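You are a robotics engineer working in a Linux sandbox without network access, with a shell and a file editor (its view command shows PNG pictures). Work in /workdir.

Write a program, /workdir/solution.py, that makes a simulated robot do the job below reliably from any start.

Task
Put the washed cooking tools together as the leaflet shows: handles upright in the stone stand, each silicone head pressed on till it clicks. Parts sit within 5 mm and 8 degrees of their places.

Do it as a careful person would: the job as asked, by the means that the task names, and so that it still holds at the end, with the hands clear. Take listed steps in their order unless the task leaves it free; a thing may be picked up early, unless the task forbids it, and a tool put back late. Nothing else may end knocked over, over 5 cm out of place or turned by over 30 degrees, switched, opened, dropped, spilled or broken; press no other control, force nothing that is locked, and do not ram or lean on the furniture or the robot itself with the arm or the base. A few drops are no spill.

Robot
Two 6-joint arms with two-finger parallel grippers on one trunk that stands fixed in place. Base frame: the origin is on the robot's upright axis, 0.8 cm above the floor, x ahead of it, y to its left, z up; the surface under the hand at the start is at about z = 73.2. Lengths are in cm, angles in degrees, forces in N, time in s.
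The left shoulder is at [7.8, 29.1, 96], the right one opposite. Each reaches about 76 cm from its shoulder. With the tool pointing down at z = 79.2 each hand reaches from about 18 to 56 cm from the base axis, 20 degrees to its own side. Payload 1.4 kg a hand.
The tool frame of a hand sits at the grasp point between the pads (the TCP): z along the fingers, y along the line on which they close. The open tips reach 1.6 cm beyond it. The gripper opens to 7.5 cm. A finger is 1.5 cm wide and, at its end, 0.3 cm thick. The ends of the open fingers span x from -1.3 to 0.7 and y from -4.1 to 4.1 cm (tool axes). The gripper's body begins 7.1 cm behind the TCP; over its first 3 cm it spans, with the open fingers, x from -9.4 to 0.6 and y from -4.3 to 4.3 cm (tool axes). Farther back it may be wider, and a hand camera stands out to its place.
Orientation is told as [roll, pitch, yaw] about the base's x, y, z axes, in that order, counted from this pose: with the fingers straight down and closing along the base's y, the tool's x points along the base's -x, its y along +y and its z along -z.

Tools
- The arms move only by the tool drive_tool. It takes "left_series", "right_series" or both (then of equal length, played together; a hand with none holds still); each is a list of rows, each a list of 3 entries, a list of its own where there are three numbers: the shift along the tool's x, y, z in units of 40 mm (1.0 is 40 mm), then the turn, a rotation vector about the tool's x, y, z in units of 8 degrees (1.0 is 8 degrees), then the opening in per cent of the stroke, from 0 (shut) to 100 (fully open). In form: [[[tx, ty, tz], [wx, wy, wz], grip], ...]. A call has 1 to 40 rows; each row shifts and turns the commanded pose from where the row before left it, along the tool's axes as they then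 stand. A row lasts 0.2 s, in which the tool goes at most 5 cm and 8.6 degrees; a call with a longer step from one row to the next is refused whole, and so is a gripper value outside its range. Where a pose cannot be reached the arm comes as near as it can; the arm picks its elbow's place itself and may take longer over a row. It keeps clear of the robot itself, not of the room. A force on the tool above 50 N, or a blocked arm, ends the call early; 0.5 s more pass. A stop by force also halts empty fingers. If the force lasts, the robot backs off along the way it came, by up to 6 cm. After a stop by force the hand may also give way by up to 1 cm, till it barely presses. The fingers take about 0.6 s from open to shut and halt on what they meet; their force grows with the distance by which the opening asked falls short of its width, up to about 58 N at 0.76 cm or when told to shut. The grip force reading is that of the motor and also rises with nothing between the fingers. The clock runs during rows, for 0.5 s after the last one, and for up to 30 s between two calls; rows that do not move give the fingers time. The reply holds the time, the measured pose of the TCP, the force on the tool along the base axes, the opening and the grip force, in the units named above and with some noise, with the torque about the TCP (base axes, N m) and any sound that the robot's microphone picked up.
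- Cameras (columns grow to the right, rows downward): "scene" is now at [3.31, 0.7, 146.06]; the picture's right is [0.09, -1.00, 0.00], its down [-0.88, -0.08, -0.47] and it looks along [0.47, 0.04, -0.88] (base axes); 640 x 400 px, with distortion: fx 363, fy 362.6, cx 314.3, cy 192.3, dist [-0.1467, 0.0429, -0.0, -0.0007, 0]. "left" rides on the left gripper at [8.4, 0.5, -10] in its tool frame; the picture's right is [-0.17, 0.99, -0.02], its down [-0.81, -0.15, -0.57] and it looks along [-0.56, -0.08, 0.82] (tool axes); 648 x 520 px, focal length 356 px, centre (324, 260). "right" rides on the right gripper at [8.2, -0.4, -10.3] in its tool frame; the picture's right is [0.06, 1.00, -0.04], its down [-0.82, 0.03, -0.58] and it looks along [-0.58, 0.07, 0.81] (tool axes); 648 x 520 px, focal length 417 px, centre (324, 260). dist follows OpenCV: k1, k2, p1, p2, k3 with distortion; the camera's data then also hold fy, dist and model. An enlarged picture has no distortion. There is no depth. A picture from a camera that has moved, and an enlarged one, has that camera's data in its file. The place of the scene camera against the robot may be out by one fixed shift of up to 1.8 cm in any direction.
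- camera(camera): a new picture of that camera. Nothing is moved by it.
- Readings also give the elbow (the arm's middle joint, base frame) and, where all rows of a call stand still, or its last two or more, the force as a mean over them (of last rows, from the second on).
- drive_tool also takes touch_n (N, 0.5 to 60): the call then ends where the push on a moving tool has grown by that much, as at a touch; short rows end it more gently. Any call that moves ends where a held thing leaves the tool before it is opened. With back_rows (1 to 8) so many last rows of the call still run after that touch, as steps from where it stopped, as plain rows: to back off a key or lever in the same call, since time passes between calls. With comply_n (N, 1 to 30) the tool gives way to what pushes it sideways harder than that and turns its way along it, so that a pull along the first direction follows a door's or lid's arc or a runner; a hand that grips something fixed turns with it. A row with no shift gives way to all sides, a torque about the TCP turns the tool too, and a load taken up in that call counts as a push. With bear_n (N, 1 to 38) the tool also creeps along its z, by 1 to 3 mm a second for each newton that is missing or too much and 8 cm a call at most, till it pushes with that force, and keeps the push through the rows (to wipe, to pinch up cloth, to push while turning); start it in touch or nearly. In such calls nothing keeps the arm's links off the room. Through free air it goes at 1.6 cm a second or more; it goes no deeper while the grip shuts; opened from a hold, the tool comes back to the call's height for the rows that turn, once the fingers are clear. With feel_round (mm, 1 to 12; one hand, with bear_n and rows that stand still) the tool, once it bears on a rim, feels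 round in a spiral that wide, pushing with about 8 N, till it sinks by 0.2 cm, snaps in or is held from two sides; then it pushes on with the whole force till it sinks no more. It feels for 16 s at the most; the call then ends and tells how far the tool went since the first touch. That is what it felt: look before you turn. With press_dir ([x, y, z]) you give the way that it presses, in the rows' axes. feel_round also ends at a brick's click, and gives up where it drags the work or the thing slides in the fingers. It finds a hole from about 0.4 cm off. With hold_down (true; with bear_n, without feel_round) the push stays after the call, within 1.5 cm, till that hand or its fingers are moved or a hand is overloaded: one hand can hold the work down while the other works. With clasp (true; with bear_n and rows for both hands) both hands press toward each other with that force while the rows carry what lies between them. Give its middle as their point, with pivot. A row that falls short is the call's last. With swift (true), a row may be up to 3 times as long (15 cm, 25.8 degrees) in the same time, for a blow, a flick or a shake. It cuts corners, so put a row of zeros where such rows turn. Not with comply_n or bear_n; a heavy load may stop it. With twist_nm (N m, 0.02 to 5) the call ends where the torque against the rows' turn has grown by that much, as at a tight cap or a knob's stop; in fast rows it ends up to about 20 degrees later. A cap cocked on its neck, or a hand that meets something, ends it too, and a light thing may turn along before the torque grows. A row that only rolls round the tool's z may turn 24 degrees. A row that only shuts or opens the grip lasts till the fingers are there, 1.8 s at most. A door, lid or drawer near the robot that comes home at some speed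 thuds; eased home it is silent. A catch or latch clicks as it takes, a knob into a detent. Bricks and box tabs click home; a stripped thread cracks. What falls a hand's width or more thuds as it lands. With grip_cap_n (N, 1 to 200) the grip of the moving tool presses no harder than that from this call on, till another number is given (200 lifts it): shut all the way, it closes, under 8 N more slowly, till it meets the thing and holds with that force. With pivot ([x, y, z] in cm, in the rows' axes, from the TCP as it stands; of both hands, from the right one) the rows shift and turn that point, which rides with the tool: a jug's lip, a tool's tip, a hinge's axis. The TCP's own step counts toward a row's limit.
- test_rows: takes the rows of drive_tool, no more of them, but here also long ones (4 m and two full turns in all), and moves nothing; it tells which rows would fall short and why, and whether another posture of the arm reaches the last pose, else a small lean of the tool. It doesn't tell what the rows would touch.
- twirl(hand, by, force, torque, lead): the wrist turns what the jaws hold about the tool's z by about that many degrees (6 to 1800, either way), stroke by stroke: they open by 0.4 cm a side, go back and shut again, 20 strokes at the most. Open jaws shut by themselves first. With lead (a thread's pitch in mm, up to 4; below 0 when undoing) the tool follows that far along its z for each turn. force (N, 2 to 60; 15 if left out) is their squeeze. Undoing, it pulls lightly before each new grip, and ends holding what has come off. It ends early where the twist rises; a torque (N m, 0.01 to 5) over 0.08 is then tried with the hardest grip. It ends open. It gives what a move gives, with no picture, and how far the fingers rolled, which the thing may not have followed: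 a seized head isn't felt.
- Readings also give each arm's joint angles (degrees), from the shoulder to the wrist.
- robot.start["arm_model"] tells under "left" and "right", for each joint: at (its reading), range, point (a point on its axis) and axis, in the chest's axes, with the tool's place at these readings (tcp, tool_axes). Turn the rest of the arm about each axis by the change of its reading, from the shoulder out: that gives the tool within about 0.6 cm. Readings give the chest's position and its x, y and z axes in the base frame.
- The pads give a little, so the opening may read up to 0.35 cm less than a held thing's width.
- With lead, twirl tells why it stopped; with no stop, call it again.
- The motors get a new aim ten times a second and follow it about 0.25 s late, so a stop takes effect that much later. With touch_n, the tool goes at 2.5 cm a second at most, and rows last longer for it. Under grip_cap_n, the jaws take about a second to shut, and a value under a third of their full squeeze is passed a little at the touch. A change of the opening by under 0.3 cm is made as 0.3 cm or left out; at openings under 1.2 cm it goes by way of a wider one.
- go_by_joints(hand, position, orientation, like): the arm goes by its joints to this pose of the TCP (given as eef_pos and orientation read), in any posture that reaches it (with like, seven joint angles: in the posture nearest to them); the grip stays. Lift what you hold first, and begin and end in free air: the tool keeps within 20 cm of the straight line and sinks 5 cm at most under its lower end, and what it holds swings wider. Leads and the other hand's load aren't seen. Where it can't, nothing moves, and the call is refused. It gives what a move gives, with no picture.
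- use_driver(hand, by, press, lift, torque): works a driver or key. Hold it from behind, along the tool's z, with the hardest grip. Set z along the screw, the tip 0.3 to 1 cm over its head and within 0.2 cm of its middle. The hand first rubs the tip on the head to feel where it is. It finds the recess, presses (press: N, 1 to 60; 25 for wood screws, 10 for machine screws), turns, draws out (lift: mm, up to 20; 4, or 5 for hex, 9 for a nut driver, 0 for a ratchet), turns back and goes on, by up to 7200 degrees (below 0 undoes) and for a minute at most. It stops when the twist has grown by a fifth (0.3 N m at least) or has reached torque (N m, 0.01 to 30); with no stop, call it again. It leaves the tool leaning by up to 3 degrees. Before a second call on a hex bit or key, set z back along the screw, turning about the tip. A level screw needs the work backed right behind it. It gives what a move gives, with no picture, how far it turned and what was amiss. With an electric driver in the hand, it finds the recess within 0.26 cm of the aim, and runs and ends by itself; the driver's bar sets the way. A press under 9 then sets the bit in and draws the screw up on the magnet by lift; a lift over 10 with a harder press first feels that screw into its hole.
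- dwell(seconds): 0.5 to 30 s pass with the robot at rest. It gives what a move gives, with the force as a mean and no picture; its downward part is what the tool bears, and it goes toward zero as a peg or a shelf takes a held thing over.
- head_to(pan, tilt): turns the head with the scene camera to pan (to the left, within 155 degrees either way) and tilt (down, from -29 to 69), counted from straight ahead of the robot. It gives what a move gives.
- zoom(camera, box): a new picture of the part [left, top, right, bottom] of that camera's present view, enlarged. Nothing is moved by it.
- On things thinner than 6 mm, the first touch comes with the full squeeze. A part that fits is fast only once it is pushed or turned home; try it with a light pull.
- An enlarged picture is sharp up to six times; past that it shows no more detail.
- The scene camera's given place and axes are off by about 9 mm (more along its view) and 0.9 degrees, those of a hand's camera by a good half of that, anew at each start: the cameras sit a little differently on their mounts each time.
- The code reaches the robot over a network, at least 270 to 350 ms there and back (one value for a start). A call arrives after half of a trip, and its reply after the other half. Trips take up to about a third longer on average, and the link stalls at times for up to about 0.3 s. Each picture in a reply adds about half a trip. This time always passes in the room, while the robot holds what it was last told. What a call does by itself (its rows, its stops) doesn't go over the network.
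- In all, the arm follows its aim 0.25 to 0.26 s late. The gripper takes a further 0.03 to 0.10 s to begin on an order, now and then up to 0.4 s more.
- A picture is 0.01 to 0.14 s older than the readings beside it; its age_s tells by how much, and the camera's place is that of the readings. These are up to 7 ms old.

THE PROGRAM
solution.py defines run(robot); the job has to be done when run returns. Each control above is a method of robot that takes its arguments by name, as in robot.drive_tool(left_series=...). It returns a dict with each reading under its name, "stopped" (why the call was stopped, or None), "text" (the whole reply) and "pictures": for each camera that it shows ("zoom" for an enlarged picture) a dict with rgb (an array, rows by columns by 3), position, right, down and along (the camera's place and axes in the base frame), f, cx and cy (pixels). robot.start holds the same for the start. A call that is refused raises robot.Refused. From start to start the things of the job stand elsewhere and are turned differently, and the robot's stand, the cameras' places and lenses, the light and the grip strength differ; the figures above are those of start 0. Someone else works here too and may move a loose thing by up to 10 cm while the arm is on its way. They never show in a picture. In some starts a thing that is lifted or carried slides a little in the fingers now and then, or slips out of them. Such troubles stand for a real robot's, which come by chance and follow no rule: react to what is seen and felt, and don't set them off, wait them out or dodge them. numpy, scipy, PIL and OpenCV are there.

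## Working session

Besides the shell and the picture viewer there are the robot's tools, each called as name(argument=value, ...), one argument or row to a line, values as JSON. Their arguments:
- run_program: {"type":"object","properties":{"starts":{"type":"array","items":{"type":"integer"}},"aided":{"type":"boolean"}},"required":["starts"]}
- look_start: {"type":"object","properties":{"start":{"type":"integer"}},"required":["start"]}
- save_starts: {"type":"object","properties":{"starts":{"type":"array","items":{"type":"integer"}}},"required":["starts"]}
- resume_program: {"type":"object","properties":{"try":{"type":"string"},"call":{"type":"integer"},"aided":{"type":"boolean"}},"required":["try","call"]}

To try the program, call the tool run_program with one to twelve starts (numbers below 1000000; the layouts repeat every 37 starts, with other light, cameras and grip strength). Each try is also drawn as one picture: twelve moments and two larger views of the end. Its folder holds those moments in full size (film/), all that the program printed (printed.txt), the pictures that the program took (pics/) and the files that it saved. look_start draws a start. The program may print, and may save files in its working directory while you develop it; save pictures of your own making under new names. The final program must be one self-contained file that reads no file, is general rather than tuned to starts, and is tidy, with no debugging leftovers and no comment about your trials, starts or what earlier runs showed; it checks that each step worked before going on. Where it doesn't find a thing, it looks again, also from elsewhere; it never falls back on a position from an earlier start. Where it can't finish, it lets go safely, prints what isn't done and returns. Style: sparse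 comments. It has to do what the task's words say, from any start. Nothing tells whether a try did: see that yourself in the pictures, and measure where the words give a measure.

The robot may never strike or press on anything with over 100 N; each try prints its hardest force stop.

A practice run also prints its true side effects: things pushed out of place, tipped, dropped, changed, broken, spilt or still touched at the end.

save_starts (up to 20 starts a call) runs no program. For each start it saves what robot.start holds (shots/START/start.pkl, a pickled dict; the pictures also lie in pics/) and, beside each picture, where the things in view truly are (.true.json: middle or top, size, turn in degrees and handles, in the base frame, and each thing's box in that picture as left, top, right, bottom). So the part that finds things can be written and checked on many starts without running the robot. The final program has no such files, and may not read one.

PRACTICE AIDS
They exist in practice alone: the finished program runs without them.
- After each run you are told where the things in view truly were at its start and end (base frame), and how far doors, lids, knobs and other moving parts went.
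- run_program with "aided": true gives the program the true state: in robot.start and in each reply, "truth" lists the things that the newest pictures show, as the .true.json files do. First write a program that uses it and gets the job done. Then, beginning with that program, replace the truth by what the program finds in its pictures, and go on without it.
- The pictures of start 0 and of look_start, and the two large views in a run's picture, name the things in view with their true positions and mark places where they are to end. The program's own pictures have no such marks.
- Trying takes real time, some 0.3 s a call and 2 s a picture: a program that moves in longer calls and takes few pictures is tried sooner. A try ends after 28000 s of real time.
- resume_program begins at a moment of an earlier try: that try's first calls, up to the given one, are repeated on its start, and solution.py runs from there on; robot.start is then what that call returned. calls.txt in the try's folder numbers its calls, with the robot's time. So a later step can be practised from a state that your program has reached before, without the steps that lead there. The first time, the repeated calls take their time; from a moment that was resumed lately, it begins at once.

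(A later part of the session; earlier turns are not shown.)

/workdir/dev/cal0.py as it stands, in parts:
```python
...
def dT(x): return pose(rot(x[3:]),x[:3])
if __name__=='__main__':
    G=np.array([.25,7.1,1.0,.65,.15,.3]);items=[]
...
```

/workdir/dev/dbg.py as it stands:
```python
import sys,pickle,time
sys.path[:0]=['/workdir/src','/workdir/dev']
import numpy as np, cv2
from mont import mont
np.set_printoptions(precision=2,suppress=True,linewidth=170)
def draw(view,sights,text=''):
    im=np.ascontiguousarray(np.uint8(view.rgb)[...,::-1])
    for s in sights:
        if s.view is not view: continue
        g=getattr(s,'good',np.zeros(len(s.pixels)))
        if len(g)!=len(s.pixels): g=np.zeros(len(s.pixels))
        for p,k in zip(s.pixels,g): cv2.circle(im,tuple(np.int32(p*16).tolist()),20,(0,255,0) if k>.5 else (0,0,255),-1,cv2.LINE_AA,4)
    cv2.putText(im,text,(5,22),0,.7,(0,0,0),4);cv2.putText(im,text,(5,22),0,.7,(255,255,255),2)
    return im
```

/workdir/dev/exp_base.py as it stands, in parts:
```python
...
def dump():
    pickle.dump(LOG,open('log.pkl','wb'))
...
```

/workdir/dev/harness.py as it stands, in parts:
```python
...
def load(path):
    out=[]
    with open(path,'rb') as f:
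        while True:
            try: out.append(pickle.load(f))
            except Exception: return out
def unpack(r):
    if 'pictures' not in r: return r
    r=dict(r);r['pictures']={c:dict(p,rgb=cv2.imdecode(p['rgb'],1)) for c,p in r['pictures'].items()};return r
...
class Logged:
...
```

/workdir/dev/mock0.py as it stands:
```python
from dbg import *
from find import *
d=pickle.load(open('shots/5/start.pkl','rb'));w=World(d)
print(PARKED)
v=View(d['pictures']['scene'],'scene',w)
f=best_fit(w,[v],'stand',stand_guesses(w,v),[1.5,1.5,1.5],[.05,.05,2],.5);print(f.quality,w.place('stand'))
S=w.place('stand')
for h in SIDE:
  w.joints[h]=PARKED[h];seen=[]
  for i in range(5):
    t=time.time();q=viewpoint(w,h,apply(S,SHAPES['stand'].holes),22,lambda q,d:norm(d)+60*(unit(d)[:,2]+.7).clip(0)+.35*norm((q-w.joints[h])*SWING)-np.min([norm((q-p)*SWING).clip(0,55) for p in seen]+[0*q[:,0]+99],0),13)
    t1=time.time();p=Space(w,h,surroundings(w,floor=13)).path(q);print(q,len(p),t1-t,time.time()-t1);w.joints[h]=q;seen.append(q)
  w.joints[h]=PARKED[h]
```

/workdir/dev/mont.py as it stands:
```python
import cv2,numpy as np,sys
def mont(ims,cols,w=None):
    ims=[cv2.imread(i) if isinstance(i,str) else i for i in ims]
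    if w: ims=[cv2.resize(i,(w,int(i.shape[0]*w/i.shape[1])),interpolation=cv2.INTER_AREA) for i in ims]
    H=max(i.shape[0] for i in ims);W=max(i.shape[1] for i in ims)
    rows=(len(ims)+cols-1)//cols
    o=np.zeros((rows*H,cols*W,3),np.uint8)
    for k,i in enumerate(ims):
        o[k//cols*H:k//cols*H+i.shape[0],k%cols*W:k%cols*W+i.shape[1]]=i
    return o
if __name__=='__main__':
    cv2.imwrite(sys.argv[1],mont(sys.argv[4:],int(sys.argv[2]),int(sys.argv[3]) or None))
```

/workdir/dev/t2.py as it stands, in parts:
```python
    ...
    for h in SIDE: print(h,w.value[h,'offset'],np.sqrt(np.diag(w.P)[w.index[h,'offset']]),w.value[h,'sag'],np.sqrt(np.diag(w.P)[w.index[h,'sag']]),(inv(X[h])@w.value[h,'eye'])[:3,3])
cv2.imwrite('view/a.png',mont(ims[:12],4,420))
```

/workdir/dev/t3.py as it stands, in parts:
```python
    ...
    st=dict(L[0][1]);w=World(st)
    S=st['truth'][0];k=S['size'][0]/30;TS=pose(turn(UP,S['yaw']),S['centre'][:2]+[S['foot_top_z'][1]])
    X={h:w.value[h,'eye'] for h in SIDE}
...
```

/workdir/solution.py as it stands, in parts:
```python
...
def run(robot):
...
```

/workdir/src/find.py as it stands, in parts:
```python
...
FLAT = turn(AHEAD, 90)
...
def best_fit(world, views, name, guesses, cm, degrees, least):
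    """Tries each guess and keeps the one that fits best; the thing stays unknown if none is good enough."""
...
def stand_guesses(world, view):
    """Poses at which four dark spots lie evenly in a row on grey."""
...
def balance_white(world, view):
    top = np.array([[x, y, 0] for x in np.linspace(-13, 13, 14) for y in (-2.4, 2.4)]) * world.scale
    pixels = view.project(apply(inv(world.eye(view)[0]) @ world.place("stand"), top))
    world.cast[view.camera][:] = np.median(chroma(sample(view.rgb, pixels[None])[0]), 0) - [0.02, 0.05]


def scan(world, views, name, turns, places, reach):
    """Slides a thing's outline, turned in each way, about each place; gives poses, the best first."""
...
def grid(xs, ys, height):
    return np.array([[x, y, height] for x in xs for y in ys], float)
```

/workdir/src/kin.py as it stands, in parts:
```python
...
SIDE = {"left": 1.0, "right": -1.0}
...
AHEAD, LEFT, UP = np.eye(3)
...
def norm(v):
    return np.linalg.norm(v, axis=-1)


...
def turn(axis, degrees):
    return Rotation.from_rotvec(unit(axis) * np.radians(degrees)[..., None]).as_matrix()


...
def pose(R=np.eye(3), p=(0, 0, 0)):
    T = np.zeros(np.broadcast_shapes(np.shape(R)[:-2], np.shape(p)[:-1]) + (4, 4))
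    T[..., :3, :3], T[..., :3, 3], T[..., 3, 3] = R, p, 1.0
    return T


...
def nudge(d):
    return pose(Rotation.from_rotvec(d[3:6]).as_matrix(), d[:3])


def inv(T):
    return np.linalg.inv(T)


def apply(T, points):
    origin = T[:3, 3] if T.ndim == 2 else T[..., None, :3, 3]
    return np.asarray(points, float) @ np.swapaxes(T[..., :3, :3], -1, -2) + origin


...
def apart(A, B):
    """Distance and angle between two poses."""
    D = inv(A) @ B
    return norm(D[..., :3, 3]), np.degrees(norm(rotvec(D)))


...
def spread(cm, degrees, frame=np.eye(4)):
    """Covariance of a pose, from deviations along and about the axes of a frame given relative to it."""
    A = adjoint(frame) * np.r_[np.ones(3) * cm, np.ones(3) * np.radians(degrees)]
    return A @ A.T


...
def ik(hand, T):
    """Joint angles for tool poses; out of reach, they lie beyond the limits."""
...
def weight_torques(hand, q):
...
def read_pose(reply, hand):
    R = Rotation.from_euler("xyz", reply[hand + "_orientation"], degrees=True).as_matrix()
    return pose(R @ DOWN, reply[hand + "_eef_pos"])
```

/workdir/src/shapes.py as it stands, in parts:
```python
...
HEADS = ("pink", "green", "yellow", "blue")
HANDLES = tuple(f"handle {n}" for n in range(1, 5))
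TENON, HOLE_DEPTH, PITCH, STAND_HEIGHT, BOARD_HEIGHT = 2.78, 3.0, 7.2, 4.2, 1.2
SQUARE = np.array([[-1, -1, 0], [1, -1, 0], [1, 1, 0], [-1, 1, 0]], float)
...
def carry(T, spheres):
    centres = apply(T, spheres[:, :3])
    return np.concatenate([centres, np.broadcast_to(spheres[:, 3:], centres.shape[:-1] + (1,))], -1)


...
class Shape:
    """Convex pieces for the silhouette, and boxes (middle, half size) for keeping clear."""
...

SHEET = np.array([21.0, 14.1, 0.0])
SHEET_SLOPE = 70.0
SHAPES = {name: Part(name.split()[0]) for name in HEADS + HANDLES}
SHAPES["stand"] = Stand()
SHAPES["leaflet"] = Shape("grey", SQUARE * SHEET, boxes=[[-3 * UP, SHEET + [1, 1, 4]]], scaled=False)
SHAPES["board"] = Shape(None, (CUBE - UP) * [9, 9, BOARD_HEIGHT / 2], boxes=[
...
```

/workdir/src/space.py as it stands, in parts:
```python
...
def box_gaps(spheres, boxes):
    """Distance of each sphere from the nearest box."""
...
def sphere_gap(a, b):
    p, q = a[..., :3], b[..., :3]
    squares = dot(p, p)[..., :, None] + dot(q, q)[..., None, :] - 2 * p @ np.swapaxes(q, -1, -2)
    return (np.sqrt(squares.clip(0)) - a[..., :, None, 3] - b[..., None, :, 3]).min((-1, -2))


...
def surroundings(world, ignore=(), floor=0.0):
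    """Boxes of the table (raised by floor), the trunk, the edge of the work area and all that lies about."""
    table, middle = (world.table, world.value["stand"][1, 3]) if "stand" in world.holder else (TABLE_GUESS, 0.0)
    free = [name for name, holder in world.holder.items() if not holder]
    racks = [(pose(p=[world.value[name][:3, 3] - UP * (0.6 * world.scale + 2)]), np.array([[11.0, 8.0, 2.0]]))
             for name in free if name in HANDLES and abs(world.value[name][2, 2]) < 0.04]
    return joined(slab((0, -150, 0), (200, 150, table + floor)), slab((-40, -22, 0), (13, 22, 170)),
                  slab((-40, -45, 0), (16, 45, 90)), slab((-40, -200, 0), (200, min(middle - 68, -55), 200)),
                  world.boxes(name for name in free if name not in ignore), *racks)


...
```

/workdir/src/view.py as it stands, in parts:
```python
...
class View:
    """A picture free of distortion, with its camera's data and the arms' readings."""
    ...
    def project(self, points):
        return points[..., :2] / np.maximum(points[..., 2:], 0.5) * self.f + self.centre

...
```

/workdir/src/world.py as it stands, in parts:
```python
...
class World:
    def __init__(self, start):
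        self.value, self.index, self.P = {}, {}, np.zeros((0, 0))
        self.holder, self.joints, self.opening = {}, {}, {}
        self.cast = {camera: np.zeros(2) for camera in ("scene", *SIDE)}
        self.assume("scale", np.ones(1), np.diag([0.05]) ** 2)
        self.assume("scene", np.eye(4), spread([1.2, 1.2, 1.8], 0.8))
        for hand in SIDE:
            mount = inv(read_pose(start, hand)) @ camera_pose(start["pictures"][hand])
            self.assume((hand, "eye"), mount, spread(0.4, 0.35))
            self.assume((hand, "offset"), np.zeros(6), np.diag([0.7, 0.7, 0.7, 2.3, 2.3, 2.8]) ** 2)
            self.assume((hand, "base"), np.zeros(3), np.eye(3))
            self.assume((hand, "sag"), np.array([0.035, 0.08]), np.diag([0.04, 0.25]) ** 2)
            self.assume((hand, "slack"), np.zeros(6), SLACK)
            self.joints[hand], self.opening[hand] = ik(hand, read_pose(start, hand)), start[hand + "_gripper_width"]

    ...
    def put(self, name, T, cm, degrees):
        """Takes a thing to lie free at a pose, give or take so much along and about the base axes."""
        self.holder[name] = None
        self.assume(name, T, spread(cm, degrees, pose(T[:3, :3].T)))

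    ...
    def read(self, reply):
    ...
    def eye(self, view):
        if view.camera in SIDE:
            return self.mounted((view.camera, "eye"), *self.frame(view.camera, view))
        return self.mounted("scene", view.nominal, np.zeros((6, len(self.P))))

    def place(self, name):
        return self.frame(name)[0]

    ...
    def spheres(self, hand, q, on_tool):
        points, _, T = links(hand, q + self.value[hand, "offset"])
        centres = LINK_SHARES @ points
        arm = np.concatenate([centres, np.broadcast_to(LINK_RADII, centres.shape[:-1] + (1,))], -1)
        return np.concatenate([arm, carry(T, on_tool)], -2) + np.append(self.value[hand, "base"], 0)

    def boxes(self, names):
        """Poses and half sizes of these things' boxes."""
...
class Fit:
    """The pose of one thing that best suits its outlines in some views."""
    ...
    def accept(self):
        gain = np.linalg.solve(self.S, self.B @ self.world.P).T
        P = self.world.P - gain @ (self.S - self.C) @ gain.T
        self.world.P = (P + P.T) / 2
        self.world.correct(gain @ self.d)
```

run_program(
  starts=[0,1,2,3,4,5,6,7,8,9],
  aided=true,
)

```text
start 0: the program crashed; ended at 57 s after 33 calls; force stops 0; side effects: none; picture: runs/010_start0/film.png
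truly, at the start (base frame, cm): stone utensil stand middle [50.0, -0.1, 75.3], turned -101.0 degrees; beech handle middle [39.7, 44.1, 76.1], turned -56.0 degrees; beech handle middle [44.1, 39.5, 76.1], turned -74.0 degrees; beech handle middle [45.6, 35.3, 76.1], turned -71.0 degrees; beech handle middle [45.8, 29.0, 76.1], turned -84.0 degrees; pink spatula head middle [40.9, -42.5, 79.4], turned 56.0 degrees; green turner head middle [38.4, -28.4, 79.5], turned -114.0 degrees; yellow scraper head middle [40.0, -38.7, 75.0], turned 124.0 degrees; blue brush head middle [35.5, -21.1, 74.6], turned -86.0 degrees; pegged drying board middle [40.7, -34.5, 74.6], turned -114.0 degrees; ribbed drying board middle [44.2, 37.6, 74.3], turned -67.0 degrees; leaflet middle [70.9, 0.9, 86.4], turned -84.0 degrees
truly, at the end (base frame, cm): stone utensil stand middle [50.0, -0.1, 75.3], turned -101.0 degrees; beech handle middle [39.7, 44.1, 76.1], turned -56.0 degrees; beech handle middle [44.1, 39.5, 76.1], turned -74.0 degrees; beech handle middle [45.6, 35.3, 76.1], turned -71.0 degrees; beech handle middle [45.8, 29.0, 76.1], turned -84.0 degrees; pink spatula head middle [40.9, -42.5, 79.4], turned 56.0 degrees; green turner head middle [38.4, -28.4, 79.5], turned -114.0 degrees; yellow scraper head middle [40.0, -38.7, 75.0], turned 124.0 degrees; blue brush head middle [35.5, -21.1, 74.6], turned -86.0 degrees; leaflet middle [70.9, 0.9, 86.4], turned -84.0 degrees; ribbed drying board middle [44.2, 37.6, 74.3], turned -67.0 degrees; pegged drying board middle [40.7, -34.5, 74.6], turned -114.0 degrees
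Traceback (most recent call last):
  File "solution.py", line 20, in run
    rig.travel(h,q,13);seen.append(q);v=rig.look(h);f=Fit(w,[v],'stand');out.append(round(float(f.quality),2))
    ~~~~~~~~~~^^^^^^^^
  File "/workdir/src/rig.py", line 44, in travel
    corners = Space(self.world, hand, surroundings(self.world, floor=floor)).path(goal)
  File "/workdir/src/space.py", line 95, in path
    raise Trouble(f"no free way for the {self.hand} arm")
space.Trouble: no free way for the right arm

start 1: the program ran to its end; ended at 86 s after 42 calls; force stops 0; side effects: none; picture: runs/010_start1/film.png
truly, at the start (base frame, cm): stone utensil stand middle [48.0, -1.0, 76.5], turned -52.0 degrees; beech handle middle [47.0, 45.5, 77.2], turned 78.0 degrees; beech handle middle [46.1, 41.2, 77.2], turned 78.0 degrees; beech handle middle [45.2, 36.9, 77.2], turned 78.0 degrees; beech handle middle [44.7, 31.2, 77.2], turned -88.0 degrees; pink spatula head middle [51.8, -29.9, 80.2], turned 95.0 degrees; green turner head middle [42.7, -22.3, 80.2], turned -85.0 degrees; yellow scraper head middle [57.7, -28.8, 75.8], turned -67.0 degrees; blue brush head middle [48.0, -34.1, 76.3], turned 164.0 degrees; ribbed drying board middle [46.2, 38.8, 75.6], turned -102.0 degrees; pegged drying board middle [47.3, -26.1, 75.8], turned -85.0 degrees
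truly, at the end (base frame, cm): stone utensil stand middle [48.0, -1.0, 76.5], turned -52.0 degrees; beech handle middle [47.0, 45.5, 77.2], turned 78.0 degrees; beech handle middle [46.1, 41.2, 77.2], turned 78.0 degrees; beech handle middle [45.2, 36.9, 77.2], turned 78.0 degrees; beech handle middle [44.7, 31.2, 77.2], turned -88.0 degrees; pink spatula head middle [51.8, -29.9, 80.2], turned 95.0 degrees; green turner head middle [42.7, -22.3, 80.2], turned -85.0 degrees; yellow scraper head middle [57.7, -28.8, 75.8], turned -67.0 degrees; blue brush head middle [48.0, -34.1, 76.3], turned 164.0 degrees; ribbed drying board middle [46.2, 38.8, 75.6], turned -102.0 degrees; pegged drying board middle [47.3, -26.1, 75.8], turned -85.0 degrees
[0.98, 0.98, 0.99, 1.0, 1.0, 0.97, 0.94, 0.99, 0.98, 0.96] 85.7 73 3

start 2: the program crashed; ended at 14 s after 10 calls; force stops 0; side effects: none; picture: runs/010_start2/film.png
truly, at the start (base frame, cm): stone utensil stand middle [42.8, 6.5, 75.6], turned 171.0 degrees; beech handle middle [46.1, 42.5, 76.3], turned -93.0 degrees; beech handle middle [44.5, 37.2, 76.3], turned -96.0 degrees; beech handle middle [44.1, 31.9, 76.3], turned -92.0 degrees; beech handle middle [43.2, 27.0, 76.3], turned -98.0 degrees; pink spatula head middle [52.0, -27.2, 79.7], turned 118.0 degrees; green turner head middle [38.8, -24.0, 79.7], turned -65.0 degrees; yellow scraper head middle [45.9, -17.0, 75.3], turned 92.0 degrees; blue brush head middle [46.6, -30.2, 75.5], turned 177.0 degrees; pegged drying board middle [44.8, -26.3, 74.9], turned -65.0 degrees; ribbed drying board middle [44.6, 34.8, 74.6], turned -96.0 degrees
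truly, at the end (base frame, cm): stone utensil stand middle [42.8, 6.5, 75.6], turned 171.0 degrees; beech handle middle [46.1, 42.5, 76.3], turned -93.0 degrees; beech handle middle [44.5, 37.2, 76.3], turned -96.0 degrees; beech handle middle [44.1, 31.9, 76.3], turned -92.0 degrees; beech handle middle [43.2, 27.0, 76.3], turned -98.0 degrees; pink spatula head middle [52.0, -27.2, 79.7], turned 118.0 degrees; green turner head middle [38.8, -24.0, 79.7], turned -65.0 degrees; yellow scraper head middle [45.9, -17.0, 75.3], turned 92.0 degrees; blue brush head middle [46.6, -30.2, 75.5], turned 177.0 degrees; ribbed drying board middle [44.6, 34.8, 74.6], turned -96.0 degrees; pegged drying board middle [44.8, -26.3, 74.9], turned -65.0 degrees; leaflet middle [74.1, -1.7, 86.8], turned -83.0 degrees
Traceback (most recent call last):
  File "solution.py", line 20, in run
    rig.travel(h,q,13);seen.append(q);v=rig.look(h);f=Fit(w,[v],'stand');out.append(round(float(f.quality),2))
    ~~~~~~~~~~^^^^^^^^
  File "/workdir/src/rig.py", line 44, in travel
    corners = Space(self.world, hand, surroundings(self.world, floor=floor)).path(goal)
  File "/workdir/src/space.py", line 95, in path
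    raise Trouble(f"no free way for the {self.hand} arm")
space.Trouble: no free way for the left arm

start 3: the program ran to its end; ended at 71 s after 42 calls; force stops 0; side effects: none; picture: runs/010_start3/film.png
truly, at the start (base frame, cm): stone utensil stand middle [44.3, 7.9, 76.3], turned 25.0 degrees; beech handle middle [45.5, 44.1, 77.0], turned -72.0 degrees; beech handle middle [48.0, 40.0, 77.0], turned -69.0 degrees; beech handle middle [50.6, 35.1, 77.0], turned -64.0 degrees; beech handle middle [51.5, 31.1, 77.0], turned -62.0 degrees; pink spatula head middle [52.4, -22.1, 80.3], turned 115.0 degrees; green turner head middle [38.8, -19.3, 80.4], turned -68.0 degrees; yellow scraper head middle [43.6, -11.9, 75.9], turned -104.0 degrees; blue brush head middle [57.5, -27.1, 75.5], turned -154.0 degrees; ribbed drying board middle [48.8, 37.0, 75.3], turned -62.0 degrees; pegged drying board middle [44.7, -21.8, 75.6], turned -68.0 degrees
truly, at the end (base frame, cm): stone utensil stand middle [44.3, 7.9, 76.3], turned 25.0 degrees; beech handle middle [45.5, 44.1, 77.0], turned -72.0 degrees; beech handle middle [48.0, 40.0, 77.0], turned -69.0 degrees; beech handle middle [50.6, 35.1, 77.0], turned -64.0 degrees; beech handle middle [51.5, 31.1, 77.0], turned -62.0 degrees; pink spatula head middle [52.4, -22.1, 80.3], turned 115.0 degrees; green turner head middle [38.8, -19.3, 80.4], turned -68.0 degrees; yellow scraper head middle [43.6, -11.9, 75.9], turned -104.0 degrees; blue brush head middle [57.5, -27.1, 75.5], turned -154.0 degrees; ribbed drying board middle [48.8, 37.0, 75.3], turned -62.0 degrees; pegged drying board middle [44.7, -21.8, 75.6], turned -68.0 degrees
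[0.99, 0.99, 1.0, 1.0, 0.99, 0.96, 0.99, 0.97, 0.98, 0.91] 71.1 61 3

start 4: the program ran to its end; ended at 79 s after 42 calls; force stops 0; side effects: none; picture: runs/010_start4/film.png
truly, at the start (base frame, cm): stone utensil stand middle [48.3, 9.3, 76.5], turned -35.0 degrees; beech handle middle [51.5, 52.4, 77.1], turned -103.0 degrees; beech handle middle [49.7, 47.5, 77.1], turned -111.0 degrees; beech handle middle [48.4, 41.8, 77.1], turned -112.0 degrees; beech handle middle [44.3, 37.5, 77.1], turned -108.0 degrees; pink spatula head middle [46.6, -28.1, 80.7], turned 55.0 degrees; green turner head middle [44.8, -15.0, 80.7], turned -127.0 degrees; yellow scraper head middle [44.1, -24.8, 76.2], turned -43.0 degrees; blue brush head middle [39.3, -16.8, 76.2], turned -127.0 degrees; pegged drying board middle [45.7, -21.5, 75.8], turned -127.0 degrees; ribbed drying board middle [48.1, 45.8, 75.4], turned -110.0 degrees
truly, at the end (base frame, cm): stone utensil stand middle [48.3, 9.3, 76.5], turned -35.0 degrees; beech handle middle [51.5, 52.4, 77.1], turned -103.0 degrees; beech handle middle [49.7, 47.5, 77.1], turned -111.0 degrees; beech handle middle [48.4, 41.8, 77.1], turned -112.0 degrees; beech handle middle [44.3, 37.5, 77.1], turned -108.0 degrees; pink spatula head middle [46.6, -28.1, 80.7], turned 55.0 degrees; green turner head middle [44.8, -15.0, 80.7], turned -127.0 degrees; yellow scraper head middle [44.1, -24.8, 76.2], turned -43.0 degrees; blue brush head middle [39.3, -16.8, 76.2], turned -127.0 degrees; ribbed drying board middle [48.1, 45.8, 75.4], turned -110.0 degrees; pegged drying board middle [45.7, -21.5, 75.8], turned -127.0 degrees
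[1.0, 1.0, 1.0, 0.98, 0.91, 1.0, 0.97, 1.0, 0.99, 0.84] 78.6 69 3

start 5: the program crashed; ended at 12 s after 10 calls; force stops 0; side effects: none; picture: runs/010_start5/film.png
truly, at the start (base frame, cm): stone utensil stand middle [43.9, 14.2, 75.8], turned 171.0 degrees; beech handle middle [46.3, 56.3, 76.5], turned -96.0 degrees; beech handle middle [41.7, 52.8, 76.4], turned -105.0 degrees; beech handle middle [43.7, 47.0, 76.5], turned -99.0 degrees; beech handle middle [43.5, 41.2, 76.5], turned -92.0 degrees; pink spatula head middle [52.8, -18.2, 79.6], turned 89.0 degrees; green turner head middle [42.8, -11.3, 79.6], turned -93.0 degrees; yellow scraper head middle [47.5, -11.2, 75.5], turned -39.0 degrees; blue brush head middle [37.4, -16.6, 75.1], turned 99.0 degrees; ribbed drying board middle [44.6, 50.2, 74.9], turned -101.0 degrees; pegged drying board middle [46.9, -15.8, 75.1], turned -93.0 degrees
truly, at the end (base frame, cm): stone utensil stand middle [43.9, 14.2, 75.8], turned 171.0 degrees; beech handle middle [46.3, 56.3, 76.5], turned -96.0 degrees; beech handle middle [41.7, 52.8, 76.4], turned -105.0 degrees; beech handle middle [43.7, 47.0, 76.5], turned -99.0 degrees; beech handle middle [43.5, 41.2, 76.5], turned -92.0 degrees; pink spatula head middle [52.8, -18.2, 79.6], turned 89.0 degrees; green turner head middle [42.8, -11.3, 79.6], turned -93.0 degrees; yellow scraper head middle [47.5, -11.2, 75.5], turned -39.0 degrees; blue brush head middle [37.4, -16.6, 75.1], turned 99.0 degrees; ribbed drying board middle [44.6, 50.2, 74.9], turned -101.0 degrees; pegged drying board middle [46.9, -15.8, 75.1], turned -93.0 degrees
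Traceback (most recent call last):
  File "solution.py", line 20, in run
    rig.travel(h,q,13);seen.append(q);v=rig.look(h);f=Fit(w,[v],'stand');out.append(round(float(f.quality),2))
    ~~~~~~~~~~^^^^^^^^
  File "/workdir/src/rig.py", line 44, in travel
    corners = Space(self.world, hand, surroundings(self.world, floor=floor)).path(goal)
  File "/workdir/src/space.py", line 95, in path
    raise Trouble(f"no free way for the {self.hand} arm")
space.Trouble: no free way for the left arm

start 6: the program crashed; ended at 41 s after 25 calls; force stops 0; side effects: none; picture: runs/010_start6/film.png
truly, at the start (base frame, cm): stone utensil stand middle [43.6, 13.3, 75.8], turned 74.0 degrees; beech handle middle [45.1, 50.0, 76.7], turned -88.0 degrees; beech handle middle [45.9, 46.4, 76.7], turned 98.0 degrees; beech handle middle [46.6, 41.6, 76.7], turned 98.0 degrees; beech handle middle [47.4, 35.8, 76.7], turned 90.0 degrees; pink spatula head middle [52.2, -18.0, 79.7], turned -91.0 degrees; green turner head middle [40.2, -12.5, 79.8], turned -76.0 degrees; yellow scraper head middle [45.2, -8.9, 75.5], turned 13.0 degrees; blue brush head middle [36.7, -17.9, 75.3], turned 155.0 degrees; ribbed drying board middle [46.7, 44.0, 74.9], turned -82.0 degrees; pegged drying board middle [45.5, -15.7, 75.1], turned -76.0 degrees; leaflet middle [73.6, 22.2, 87.0], turned -86.0 degrees
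truly, at the end (base frame, cm): stone utensil stand middle [43.6, 13.3, 75.8], turned 74.0 degrees; beech handle middle [45.1, 50.0, 76.7], turned -88.0 degrees; beech handle middle [45.9, 46.4, 76.7], turned 98.0 degrees; beech handle middle [46.6, 41.6, 76.7], turned 98.0 degrees; beech handle middle [47.4, 35.8, 76.7], turned 90.0 degrees; pink spatula head middle [52.2, -18.0, 79.7], turned -91.0 degrees; green turner head middle [40.2, -12.5, 79.8], turned -76.0 degrees; yellow scraper head middle [45.2, -8.9, 75.5], turned 13.0 degrees; blue brush head middle [36.7, -17.9, 75.3], turned 155.0 degrees; ribbed drying board middle [46.7, 44.0, 74.9], turned -82.0 degrees; pegged drying board middle [45.5, -15.7, 75.1], turned -76.0 degrees
Traceback (most recent call last):
  File "solution.py", line 20, in run
    rig.travel(h,q,13);seen.append(q);v=rig.look(h);f=Fit(w,[v],'stand');out.append(round(float(f.quality),2))
    ~~~~~~~~~~^^^^^^^^
  File "/workdir/src/rig.py", line 42, in travel
    if abs(goal - self.world.joints[hand]).max() < 1.5:
           ~~~~~^~~~~~~~~~~~~~~~~~~~~~~~~
TypeError: unsupported operand type(s) for -: 'NoneType' and 'float'

start 7: the program ran to its end; ended at 83 s after 42 calls; force stops 0; side effects: none; picture: runs/010_start7/film.png
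truly, at the start (base frame, cm): stone utensil stand middle [45.3, -2.0, 76.6], turned 24.0 degrees; beech handle middle [46.0, 46.0, 77.5], turned -109.0 degrees; beech handle middle [44.8, 40.7, 77.5], turned 74.0 degrees; beech handle middle [46.1, 34.7, 77.5], turned 64.0 degrees; beech handle middle [41.6, 29.4, 77.5], turned 60.0 degrees; pink spatula head middle [36.6, -35.5, 80.5], turned 54.0 degrees; green turner head middle [33.7, -26.2, 80.5], turned -113.0 degrees; yellow scraper head middle [41.8, -25.4, 76.3], turned -143.0 degrees; blue brush head middle [26.9, -36.1, 76.5], turned -126.0 degrees; pegged drying board middle [36.0, -31.8, 76.0], turned -113.0 degrees; ribbed drying board middle [44.6, 38.0, 75.8], turned -106.0 degrees
truly, at the end (base frame, cm): stone utensil stand middle [45.3, -2.0, 76.6], turned 24.0 degrees; beech handle middle [46.0, 46.0, 77.5], turned -109.0 degrees; beech handle middle [44.8, 40.7, 77.5], turned 74.0 degrees; beech handle middle [46.1, 34.7, 77.5], turned 64.0 degrees; beech handle middle [41.6, 29.4, 77.5], turned 60.0 degrees; pink spatula head middle [36.6, -35.5, 80.5], turned 54.0 degrees; green turner head middle [33.7, -26.2, 80.5], turned -113.0 degrees; yellow scraper head middle [41.8, -25.4, 76.3], turned -143.0 degrees; blue brush head middle [26.9, -36.1, 76.5], turned -126.0 degrees; pegged drying board middle [36.0, -31.8, 76.0], turned -113.0 degrees; ribbed drying board middle [44.6, 38.0, 75.8], turned -106.0 degrees; checked napkin middle [62.3, -57.6, 76.7], its own corners [[69.3, -56.4, 75.6], [64.9, -64.9, 74.7], [55.7, -56.9, 74.7], [64.8, -46.7, 75.0]], 17% lying open
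[0.99, 0.97, 0.96, 0.98, 0.97, 1.0, 1.0, 0.94, 0.99, 0.95] 83.0 70 3

start 8: the program ran to its end; ended at 81 s after 42 calls; force stops 0; side effects: none; picture: runs/010_start8/film.png
truly, at the start (base frame, cm): stone utensil stand middle [50.2, -0.3, 75.8], turned 161.0 degrees; beech handle middle [46.2, 46.4, 76.7], turned -80.0 degrees; beech handle middle [47.6, 41.0, 76.7], turned -80.0 degrees; beech handle middle [47.0, 37.0, 76.7], turned -74.0 degrees; beech handle middle [49.5, 29.5, 76.7], turned -91.0 degrees; pink spatula head middle [55.7, -33.0, 79.6], turned 116.0 degrees; green turner head middle [45.6, -24.2, 79.6], turned -76.0 degrees; yellow scraper head middle [48.8, -20.7, 75.4], turned -87.0 degrees; blue brush head middle [42.8, -34.0, 75.2], turned 29.0 degrees; pegged drying board middle [50.7, -27.4, 75.1], turned -76.0 degrees; ribbed drying board middle [47.4, 38.2, 74.9], turned -75.0 degrees
truly, at the end (base frame, cm): stone utensil stand middle [50.2, -0.3, 75.8], turned 161.0 degrees; beech handle middle [46.2, 46.4, 76.7], turned -80.0 degrees; beech handle middle [47.6, 41.0, 76.7], turned -80.0 degrees; beech handle middle [47.0, 37.0, 76.7], turned -74.0 degrees; beech handle middle [49.5, 29.5, 76.7], turned -91.0 degrees; pink spatula head middle [55.7, -33.0, 79.6], turned 116.0 degrees; green turner head middle [45.6, -24.2, 79.6], turned -76.0 degrees; yellow scraper head middle [48.8, -20.7, 75.4], turned -87.0 degrees; blue brush head middle [42.8, -34.0, 75.2], turned 29.0 degrees; ribbed drying board middle [47.4, 38.2, 74.9], turned -75.0 degrees; pegged drying board middle [50.7, -27.4, 75.1], turned -76.0 degrees
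[0.92, 1.0, 0.94, 1.0, 0.9, 0.97, 0.93, 0.95, 0.95, 0.95] 80.9 71 3

start 9: the program ran to its end; ended at 76 s after 42 calls; force stops 0; side effects: none; picture: runs/010_start9/film.png
truly, at the start (base frame, cm): stone utensil stand middle [59.3, -2.5, 76.7], turned 72.0 degrees; beech handle middle [47.7, 35.2, 77.3], turned -55.0 degrees; beech handle middle [51.8, 32.4, 77.3], turned -62.0 degrees; beech handle middle [53.5, 29.2, 77.3], turned -57.0 degrees; beech handle middle [55.7, 26.1, 77.3], turned -61.0 degrees; pink spatula head middle [58.4, -34.7, 80.5], turned 78.0 degrees; green turner head middle [50.2, -25.8, 80.5], turned -100.0 degrees; yellow scraper head middle [44.7, -22.6, 75.9], turned -30.0 degrees; blue brush head middle [52.8, -31.7, 76.5], turned 7.0 degrees; ribbed drying board middle [53.4, 30.9, 75.7], turned -56.0 degrees; pegged drying board middle [53.7, -30.7, 76.0], turned -100.0 degrees
truly, at the end (base frame, cm): stone utensil stand middle [59.3, -2.5, 76.7], turned 72.0 degrees; beech handle middle [47.7, 35.2, 77.3], turned -55.0 degrees; beech handle middle [51.8, 32.4, 77.3], turned -62.0 degrees; beech handle middle [53.5, 29.2, 77.3], turned -57.0 degrees; beech handle middle [55.7, 26.1, 77.3], turned -61.0 degrees; pink spatula head middle [58.4, -34.7, 80.5], turned 78.0 degrees; green turner head middle [50.2, -25.8, 80.5], turned -100.0 degrees; yellow scraper head middle [44.7, -22.6, 75.9], turned -30.0 degrees; blue brush head middle [52.8, -31.7, 76.5], turned 7.0 degrees; ribbed drying board middle [53.4, 30.9, 75.7], turned -56.0 degrees; pegged drying board middle [53.7, -30.7, 76.0], turned -100.0 degrees
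[1.0, 1.0, 1.0, 0.99, 1.0, 1.0, 1.0, 1.0, 1.0, 1.0] 75.3 68 2
```

```bash
cd /workdir && cp solution.py dev/e6.py && cat > dev/t4.py <<'E'
from dbg import *
import harness,space,traceback
from find import *
import e6
e6.Logged=lambda r:r
try: e6.run(harness.Logged(None,f'runs/010_start{sys.argv[1]}/log.pkl'))
except Exception as e:
    tb=sys.exc_info()[2]
    while tb.tb_next: tb=tb.tb_next
    L=tb.tb_frame.f_locals;print(e)
    if 'margin' in L:
        s=L['self'];print(L['start'],L['goal'],L['margin'],[len(t) for t in L['trees']])
        for q in (L['start'],L['goal']):
            sp=s.world.spheres(s.hand,q,s.on_tool);print(s.gap(q),np.array([box_gaps(sp[2:],(s.boxes[0][[i]],s.boxes[1][[i]])).min() for i in range(len(s.boxes[0]))]),sphere_gap(sp[:10],sp[15:]),sphere_gap(sp,s.other))
        print(s.gap(np.linspace(L['start'],L['goal'],20)))
E
for s in 0 2 5; do python dev/t4.py $s; done
```

```text
no free way for the right arm
[  4.29  28.77  97.07  44.26  46.49 107.61] [ 10.2  -20.35 135.48  27.55  61.85  73.08] 2.459793090820313 [133, 117]
3.1478562355041504 [ 4.55  3.15 12.93 33.47 14.66 12.96] 7.05787977862913 49.456322032436894
3.087241363525391 [ 9.47  3.09 13.53 31.36 22.13 28.88] 7.69224362024717 40.05918288178527
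[3.15 3.03 2.95 2.92 2.53 2.1  1.84 1.76 1.84 1.95 2.06 2.19 2.33 2.48 2.64 2.82 3.01 3.13 3.01 3.09]
no free way for the left arm
[-1.32 23.3  99.16 59.06 48.11 70.74] [   5.77  -24.64  141.18   30.95   64.21 -105.97] 2.5 [131, 127]
3.514211654663086 [ 4.96  3.51 13.28 75.62 15.85 16.91] 6.2715347096442935 49.78036405535898
3.270812225341797 [ 3.96  3.27  9.86 78.38 17.29 26.8 ] 7.615432837835109 48.2486992375584
[3.51 3.46 2.97 2.58 2.35 2.28 2.26 2.25 2.26 2.28 2.31 2.37 2.43 2.51 2.61 2.72 2.84 2.98 3.13 3.27]
no free way for the left arm
[-10.3   10.08 111.67  53.49  53.67   7.83] [  8.05 -19.02 139.8   26.27  71.9  -97.76] 2.4798889160156254 [133, 110]
3.565805435180664 [ 4.13  3.57 12.65 75.41 15.01 24.47] 6.493796630670897 49.895415805148275
3.1123611450195314 [ 3.61  3.11 10.73 71.9  13.76 25.1 ] 7.693581548367296 48.36810411104845
[3.57 3.34 3.15 2.97 2.82 2.69 2.58 2.5  2.44 2.41 2.39 2.41 2.44 2.5  2.59 2.69 2.82 2.97 3.14 3.11]
```

```bash
cd /workdir && sed -i 's/slab((-40, -22, 0), (13, 22, 170))/slab((-40, -7, 0), (9, 7, 170))/; s/slab((-40, -45, 0), (16, 45, 90))/slab((-40, -42, 0), (13, 42, 90))/' src/space.py && python dev/mock0.py | tail -6 && cat > dev/t5.py <<'E'
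from dbg import *
import harness,glob
from kin import *
D=[]
for f in sorted(glob.glob('runs/010_*/log.pkl')):
    L=harness.load(f);aim={h:read_pose(L[0][2],h) for h in SIDE};d=[]
    for n,k,r in L[1:]:
        if n!='drive_tool':continue
        h='left' if 'left_series' in k else 'right';qs=[ik(h,aim[h])]
        for a,b,g in k[h+'_series']: aim[h]=aim[h]@nudge(np.r_[np.array(a)*4,np.radians(b)*8]);qs.append(ik(h,aim[h]))
        q=ik(h,read_pose(r,h));d.append([q-qs[-1],np.sign(qs[-1]-qs[-3]),weight_torques(h,q),[SIDE[h]]*6])
    d=np.array(d)
    for s in (1,-1):
        e=d[d[:,3,0]==s]
        if len(e)<8: continue
        R=[np.linalg.lstsq(np.c_[e[:,1,j],np.ones(len(e))],e[:,0,j],rcond=None) for j in range(6)]
        print(f[9:15],s,'lag',np.array([r[0][0] for r in R]),'bias',np.array([r[0][1] for r in R]),'rms',np.sqrt([r[1].sum()/len(e) for r in R]))
E
python dev/t5.py
```

```text
[ 19.82 -37.2  148.29  30.12  84.66  74.61] 3 0.012578725814819336 0.029189109802246094
[33.48 25.31 94.64 36.35 68.43 88.75] 2 0.013691902160644531 0.003960132598876953
[47.51 50.6  43.26 72.38 93.95 61.82] 2 0.013304948806762695 0.0031409263610839844
[ 60.59  44.1   63.27  54.19 104.9  -98.04] 3 0.012763738632202148 0.01526331901550293
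[  55.64   13.08  115.16   12.11   96.81 -105.37] 2 0.010517597198486328 0.003828287124633789
[ 62.79  25.    89.89  36.28 114.16 -26.01] 2 0.015661001205444336 0.003098011016845703
start0 1 lag [-0.15 -0.16 -0.01 -0.31 -0.33 -0.27] bias [ 0.02  0.07 -0.28  0.18  0.05 -0.08] rms [0.15 0.19 0.34 0.29 0.18 0.19]
start1 1 lag [ 0.02 -0.21 -0.17 -0.09 -0.31 -0.14] bias [ 0.07  0.02 -0.16  0.21  0.09  0.11] rms [0.08 0.14 0.16 0.25 0.19 0.15]
start1 -1 lag [-0.04 -0.15 -0.1  -0.21 -0.23 -0.43] bias [ 0.03  0.03 -0.04  0.1  -0.    0.03] rms [0.06 0.2  0.23 0.2  0.12 0.09]
start3 1 lag [-0.06 -0.1  -0.1  -0.2  -0.32 -0.31] bias [ 0.04  0.14 -0.31  0.29  0.08 -0.13] rms [0.16 0.16 0.28 0.23 0.15 0.18]
start3 -1 lag [-0.1  -0.15 -0.27 -0.35 -0.31 -0.24] bias [-0.02  0.06  0.01  0.11 -0.01 -0.01] rms [0.06 0.17 0.18 0.18 0.15 0.15]
start4 1 lag [-0.06 -0.06  0.   -0.17 -0.28 -0.31] bias [ 0.01  0.03  0.02  0.01  0.03 -0.06] rms [0.06 0.22 0.27 0.2  0.16 0.21]
start4 -1 lag [-0.08 -0.08 -0.11 -0.12 -0.22 -0.35] bias [-0.06  0.   -0.1   0.18 -0.03 -0.19] rms [0.06 0.1  0.14 0.17 0.13 0.17]
start6 1 lag [-0.09 -0.14 -0.01 -0.33 -0.33 -0.27] bias [ 0.08  0.06 -0.12  0.03  0.04  0.03] rms [0.12 0.17 0.24 0.2  0.11 0.11]
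start7 1 lag [-0.07 -0.11 -0.14 -0.13 -0.24 -0.19] bias [-0.03 -0.18  0.18 -0.08  0.11  0.06] rms [0.14 0.15 0.3  0.32 0.08 0.19]
start7 -1 lag [-0.08 -0.1   0.06 -0.19 -0.3  -0.4 ] bias [-0.11  0.06 -0.09  0.11 -0.04 -0.15] rms [0.06 0.21 0.3  0.26 0.1  0.18]
start8 1 lag [-0.08 -0.26 -0.16 -0.26 -0.29 -0.19] bias [ 0.   -0.05  0.08 -0.1  -0.08 -0.07] rms [0.08 0.11 0.18 0.23 0.09 0.23]
start8 -1 lag [-0.07 -0.15 -0.12 -0.28 -0.22 -0.35] bias [ 0.1  -0.03 -0.02  0.08  0.09  0.09] rms [0.08 0.14 0.21 0.17 0.14 0.17]
start9 1 lag [-0.08 -0.18 -0.1  -0.32 -0.31 -0.26] bias [ 0.02 -0.11  0.11 -0.08  0.11  0.06] rms [0.06 0.15 0.27 0.19 0.16 0.16]
start9 -1 lag [-0.08 -0.33 -0.23 -0.57 -0.34 -0.28] bias [ 0.16 -0.15  0.2  -0.39  0.1   0.21] rms [0.15 0.17 0.43 0.3  0.12 0.28]
```

```bash
cd /workdir && python - <<'E'
p='src/world.py';s=open(p).read()
s=s.replace("along and about the base axes","along and about its own axes").replace("spread(cm, degrees, pose(T[:3, :3].T))","spread(cm, degrees)")
open(p,'w').write(s)
p='src/shapes.py';s=open(p).read()
s=s.replace("""SHEET = np.array([21.0, 14.1, 0.0])
SHEET_SLOPE = 70.0
""","""SHEET = np.array([[-21, 4.8, 13.25], [21, 4.8, 13.25], [21, -4.8, -13.25], [-21, -4.8, -13.25]])
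""")
s=s.replace("""Shape("grey", SQUARE * SHEET, boxes=[[-3 * UP, SHEET + [1, 1, 4]]], scaled=False)""","""Shape("grey", SHEET, scaled=False, boxes=[
    [[0, 4.8, 5.3 * (n - 2)], [21.5, 9.7 - 1.93 * n, 2.65]] for n in range(5)])""")
open(p,'w').write(s)
p='src/find.py';s=open(p).read()
s+='''

def distinct(found, count):
    kept = []
    for _, T in found[:400]:
        if len(kept) < count and all(cm > 1.5 or degrees > 25 for cm, degrees in (apart(T, other) for other in kept)):
            kept.append(T)
    return kept


def find_leaflet(world, view):
    places = grid((62, 74, 86), range(-30, 31, 15), world.table + SHEET[0, 2])
    found = scan(world, [view], "leaflet", turn(UP, np.arange(-130, -49, 4)), places, 9)
    return best_fit(world, [view], "leaflet", distinct(found, 8), [1.5, 1.5, 0.1], [0.5, 0.1, 4], 0.45)


def read_leaflet(world, view):
    """The heads in the order of the steps 3 to 6, and in their order along the finished stand."""
    corners = view.project(apply(inv(world.eye(view)[0]) @ world.place("leaflet"), SHEET))
    flatten = cv2.getPerspectiveTransform(np.float32(corners), np.float32((SQUARE[:, :2] + 1) * [210, 141]))
    sheet = cv2.warpPerspective(view.rgb, flatten, (420, 282))
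    return sheet


def find_board(world, views):
    near = np.mean([world.place(name)[:3, 3] for name in HEADS if name in world.holder], 0)
    places = grid(near[0] + [-5, 5], near[1] + [-5, 5], world.table + BOARD_HEIGHT * world.scale)
    found = scan(world, views[:1], "board", turn(UP, np.arange(0, 90, 3)), places, 7)
    return best_fit(world, views, "board", distinct(found, 5), [0.7, 0.7, 0.1], [0.1, 0.1, 3], 0.4)


def spot_parts(world, views, names, xs, ys):
    """Rough poses of parts of one kind, from their outlines."""
    shape, yaws = SHAPES[names[0]], turn(UP, np.arange(0, 360, 15))
    if names[0] in HANDLES:
        found = scan(world, views, names[0], turn(UP, np.arange(0, 180, 3)) @ FLAT, grid(xs, ys, world.table + 2), 7)
    else:
        lying = np.concatenate([yaws @ FLAT, yaws @ FLAT @ turn(UP, 90)])
        found = scan(world, views, names[0], lying, grid(xs, ys, world.table + 1.6), 7)
        found += scan(world, views, names[0], yaws[:12], grid(xs, ys, world.table + 1 + shape.length / 2), 7)
    for name in names:
        taken = world.boxes(other for other in world.holder if other != "board")
        free = [(score, T) for score, T in sorted(found, key=lambda entry: -entry[0])[:600]
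                if (box_gaps(carry(T, shape.spheres[::3] * world.scale), taken) < 0).mean() < 0.3]
        guesses = [T @ pose(turn(LEFT, flip)) for T in distinct(free, 6) for flip in (0, 180)[:1 + (T[2, 2] < 0.5)]]
        best_fit(world, views, name, guesses, 0.5, [4, 4, 10], 0.45)


def pin_down(world, views, name):
    """Refines a rough pose from several sides, trying each end and each face up."""
    T = world.place(name)
    if T[2, 2] > 0.7:
        upright = pose(turn(UP, np.degrees(np.arctan2(T[1, 0], T[0, 0]))), T[:3, 3])
        guesses, degrees = upright @ pose(turn(UP, np.arange(0, 180, 30))), [1.5, 1.5, 12]
    else:
        level = pose(turn(UP, np.degrees(np.arctan2(T[0, 2], -T[1, 2]))) @ FLAT, T[:3, 3])
        rolls, degrees = ((0, 90), [4, 3, 2]) if name in HANDLES else (range(0, 180, 30), [7, 6, 12])
        guesses = [level @ pose(turn(LEFT, flip) @ turn(UP, roll)) for flip in (0, 180) for roll in rolls]
    if best_fit(world, views, name, guesses, 0.8, degrees, 0.35):
        return best_fit(world, views, name, [world.place(name)], 0.3, np.divide(degrees, 2), 0.5)
    return None
'''
open(p,'w').write(s)
E
cat > dev/t6.py <<'E'
from dbg import *
import harness
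from find import *
def replay(path):
    L=harness.load(path);st=harness.unpack(L[0][2]);w=World(st);V={'scene':[],'left':[],'right':[]};truth={}
    for h in SIDE: Fit(w,[View(st['pictures'][h],h,w)],h).accept()
    for n,k,r in L:
        for t in r.get('truth',[]): truth[t['name'],tuple(t['centre'])]=t
        if n=='drive_tool': w.read(r)
        if n in('camera','zoom'):
            c=k['camera'];v=View(list(harness.unpack(r)['pictures'].values())[0],c,w);V[c].append(v)
            if c=='scene' and len(V[c])==2: best_fit(w,[v],'stand',stand_guesses(w,v),1.5,[.05,.05,2],.5);balance_white(w,v)
            if c!='scene' and len(V[c])<=5: Fit(w,[v],'stand').accept();balance_white(w,v)
    return w,V,list(truth.values())
def err(w,truth,name):
    if name not in w.holder: return name+' MISSING'
    T=w.place(name);c=[t for t in truth if {'board':'pegged'}.get(name,name.split()[0]) in t['name']]
    if not c: return ''
    t=min(c,key=lambda t:norm(T[:3,3]-t['centre']))
    return '%s %s %.0f'%(name[:3],(T[:3,3]-t['centre']-w.off).round(1),(np.degrees(np.arctan2(T[1,0],T[0,0]))-t['yaw']+90)%180-90)
if __name__=='__main__':
  ims=[];sh=[]
  for s in sys.argv[1:]:
    w,V,truth=replay(f'runs/010_start{s}/log.pkl');t=time.time();S=[t for t in truth if 'stand' in t['name']][0];w.off=w.place('stand')[:3,3]-[*S['centre'][:2],S['foot_top_z'][1]]
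    f=find_leaflet(w,V['scene'][2]);print(s,'off',w.off,'leaflet',f and round(f.quality,2),err(w,truth,'leaflet'))
    if f: sh.append(np.uint8(read_leaflet(w,V['scene'][2]))[...,::-1])
    xs=range(26,70,12)
    spot_parts(w,V['scene'][3:4],HANDLES,xs,range(18,60,12))
    for n in HEADS: spot_parts(w,V['scene'][4:5],[n],xs,range(-52,0,12))
    t1=time.time();fs=[];o=[]
    for n in HANDLES+HEADS+('board',):
        vs=V['scene'][3:4]+V['left'][5:] if n in HANDLES else V['scene'][4:5]+V['right'][5:]
        f=find_board(w,vs) if n=='board' else n in w.holder and pin_down(w,vs,n)
        o.append('%s q%.2f'%(err(w,truth,n),f.quality if f else 0));fs+=f.sights if f else []
    print('   ',' | '.join(o),'t %.1f %.1f'%(t1-t,time.time()-t1))
    ims+=[draw(v,fs,s) for v in V['scene'][3:5]+V['right'][5:7]]
    pickle.dump(w,open(f'dev/w{s}.pkl','wb'))
  cv2.imwrite('view/a.png',mont(ims,4,430));cv2.imwrite('view/b.png',mont(sh,3))
E
python dev/t6.py 1 3 4 7 8 9
```

```text
1 off [ 0.12 -0.43 -0.31] leaflet 0.7 lea [-4.2 -0.1 -0. ] -1
    han [ 0.2  0.6 -0.8] 0 q0.98 | han [ 0.3  0.7 -0.7] 0 q0.98 | han [ 0.2  0.7 -0.8] 0 q0.97 | han [ 0.2  0.6 -0.8] -0 q0.97 | pin [ 0.1  0.1 -0.8] 0 q0.99 | gre [-0.   0.2 -0.6] -0 q0.97 | yel [-0.2  0.2 -0.6] 0 q0.99 | blu [-0.5  0.2 -0.5] -1 q0.98 | boa [-0.3  0.2 -0.9] 90 q0.90 t 6.6 9.5
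3 off [-0.24 -0.03 -0.58] leaflet 0.69 lea [-3.4 -0.1 -0.1] 0
    han [0.8 0.6 0.1] 0 q0.98 | han [0.9 0.6 0. ] 1 q0.97 | han [0.8 0.6 0.1] 0 q0.98 | han [0.7 0.7 0.1] 1 q0.98 | pin [ 1.   0.  -0.2] 0 q0.98 | gre [ 0.8  0.1 -0.1] 0 q0.98 | yel [0.5 0.2 0.4] 0 q0.99 | blu [1.  0.1 0. ] 0 q0.99 | boa [ 1.2  0.2 -0.4] -90 q0.79 t 6.6 8.5
4 off [-0.52  0.11 -0.55] leaflet 0.69 lea [-4.3 -1.1 -0. ] 1
    han [ 0.2 -0.1 -1.2] 1 q0.98 | han [ 0.2 -0.1 -1.2] 1 q0.99 | han [ 0.   0.1 -1.1] 1 q0.98 | han [ 0.1 -0.  -1.1] 1 q0.98 | pin [ 0.9 -0.8 -0.9] 1 q0.99 | gre [ 0.8 -0.6 -1. ] 1 q0.99 | yel [ 0.9 -0.7 -0.9] 0 q0.99 | blu [ 0.6 -0.7 -0.6] 0 q0.99 | boa [ 1.  -0.8 -1.4] 0 q0.87 t 6.6 9.5
7 off [ 0.   -0.43 -0.58] leaflet 0.68 lea [-3.2 -0.8 -0.1] 0
    han [ 0.7  0.4 -0.2] 1 q0.99 | han [ 0.7  0.3 -0.2] 1 q0.98 | han [ 0.9  0.3 -0.4] 0 q0.96 | han [ 0.8  0.3 -0.3] 1 q0.98 | pin [ 0.9 -0.2 -0.2] 0 q0.98 | gre [ 0.9 -0.2 -0.3] 0 q0.99 | yel [ 0.9 -0.1 -0.2] 0 q0.99 | blue MISSING q0.00 | boa [ 1.  -0.5 -0.9] 1 q0.76 t 7.1 7.3
8 off [-0.64  0.5  -0.29] leaflet 0.68 lea [-4.2 -0.7 -0.1] -0
    han [-0.1  0.6 -0.5] 0 q0.99 | han [ 0.1  0.6 -0.7] 1 q0.98 | han [ 0.2  0.6 -0.7] 1 q0.97 | han [-0.   0.6 -0.6] 1 q0.98 | pin [ 0.8 -0.2 -0.5] -0 q0.99 | gre [ 0.6 -0.1 -0.5] -0 q0.98 | yel [ 0.5 -0.  -0.5] 0 q0.98 | blu [ 0.3  0.  -0.2] 0 q0.99 | boa [ 0.7 -0.2 -0.9] 90 q0.78 t 6.0 8.7
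9 off [ 0.26 -0.44 -0.49] leaflet 0.7 lea [-4.2 -0.7  0.1] 1
    han [ 0.2  0.2 -0.5] -0 q0.98 | han [ 0.1  0.2 -0.4] 0 q0.97 | han [ 0.2  0.1 -0.5] -1 q0.94 | han [ 0.5  0.3 -0.8] 0 q0.90 | pin [ 0.5 -0.3 -0.3] -0 q0.96 | gre [ 0.5 -0.2 -0.5] 0 q1.00 | yel [ 0.5 -0.2 -0.6] 0 q0.99 | blu [ 0.4 -0.2 -0.2] -0 q0.98 | boa [ 0.6 -0.3 -0.8] 0 q0.98 t 6.5 8.4
```

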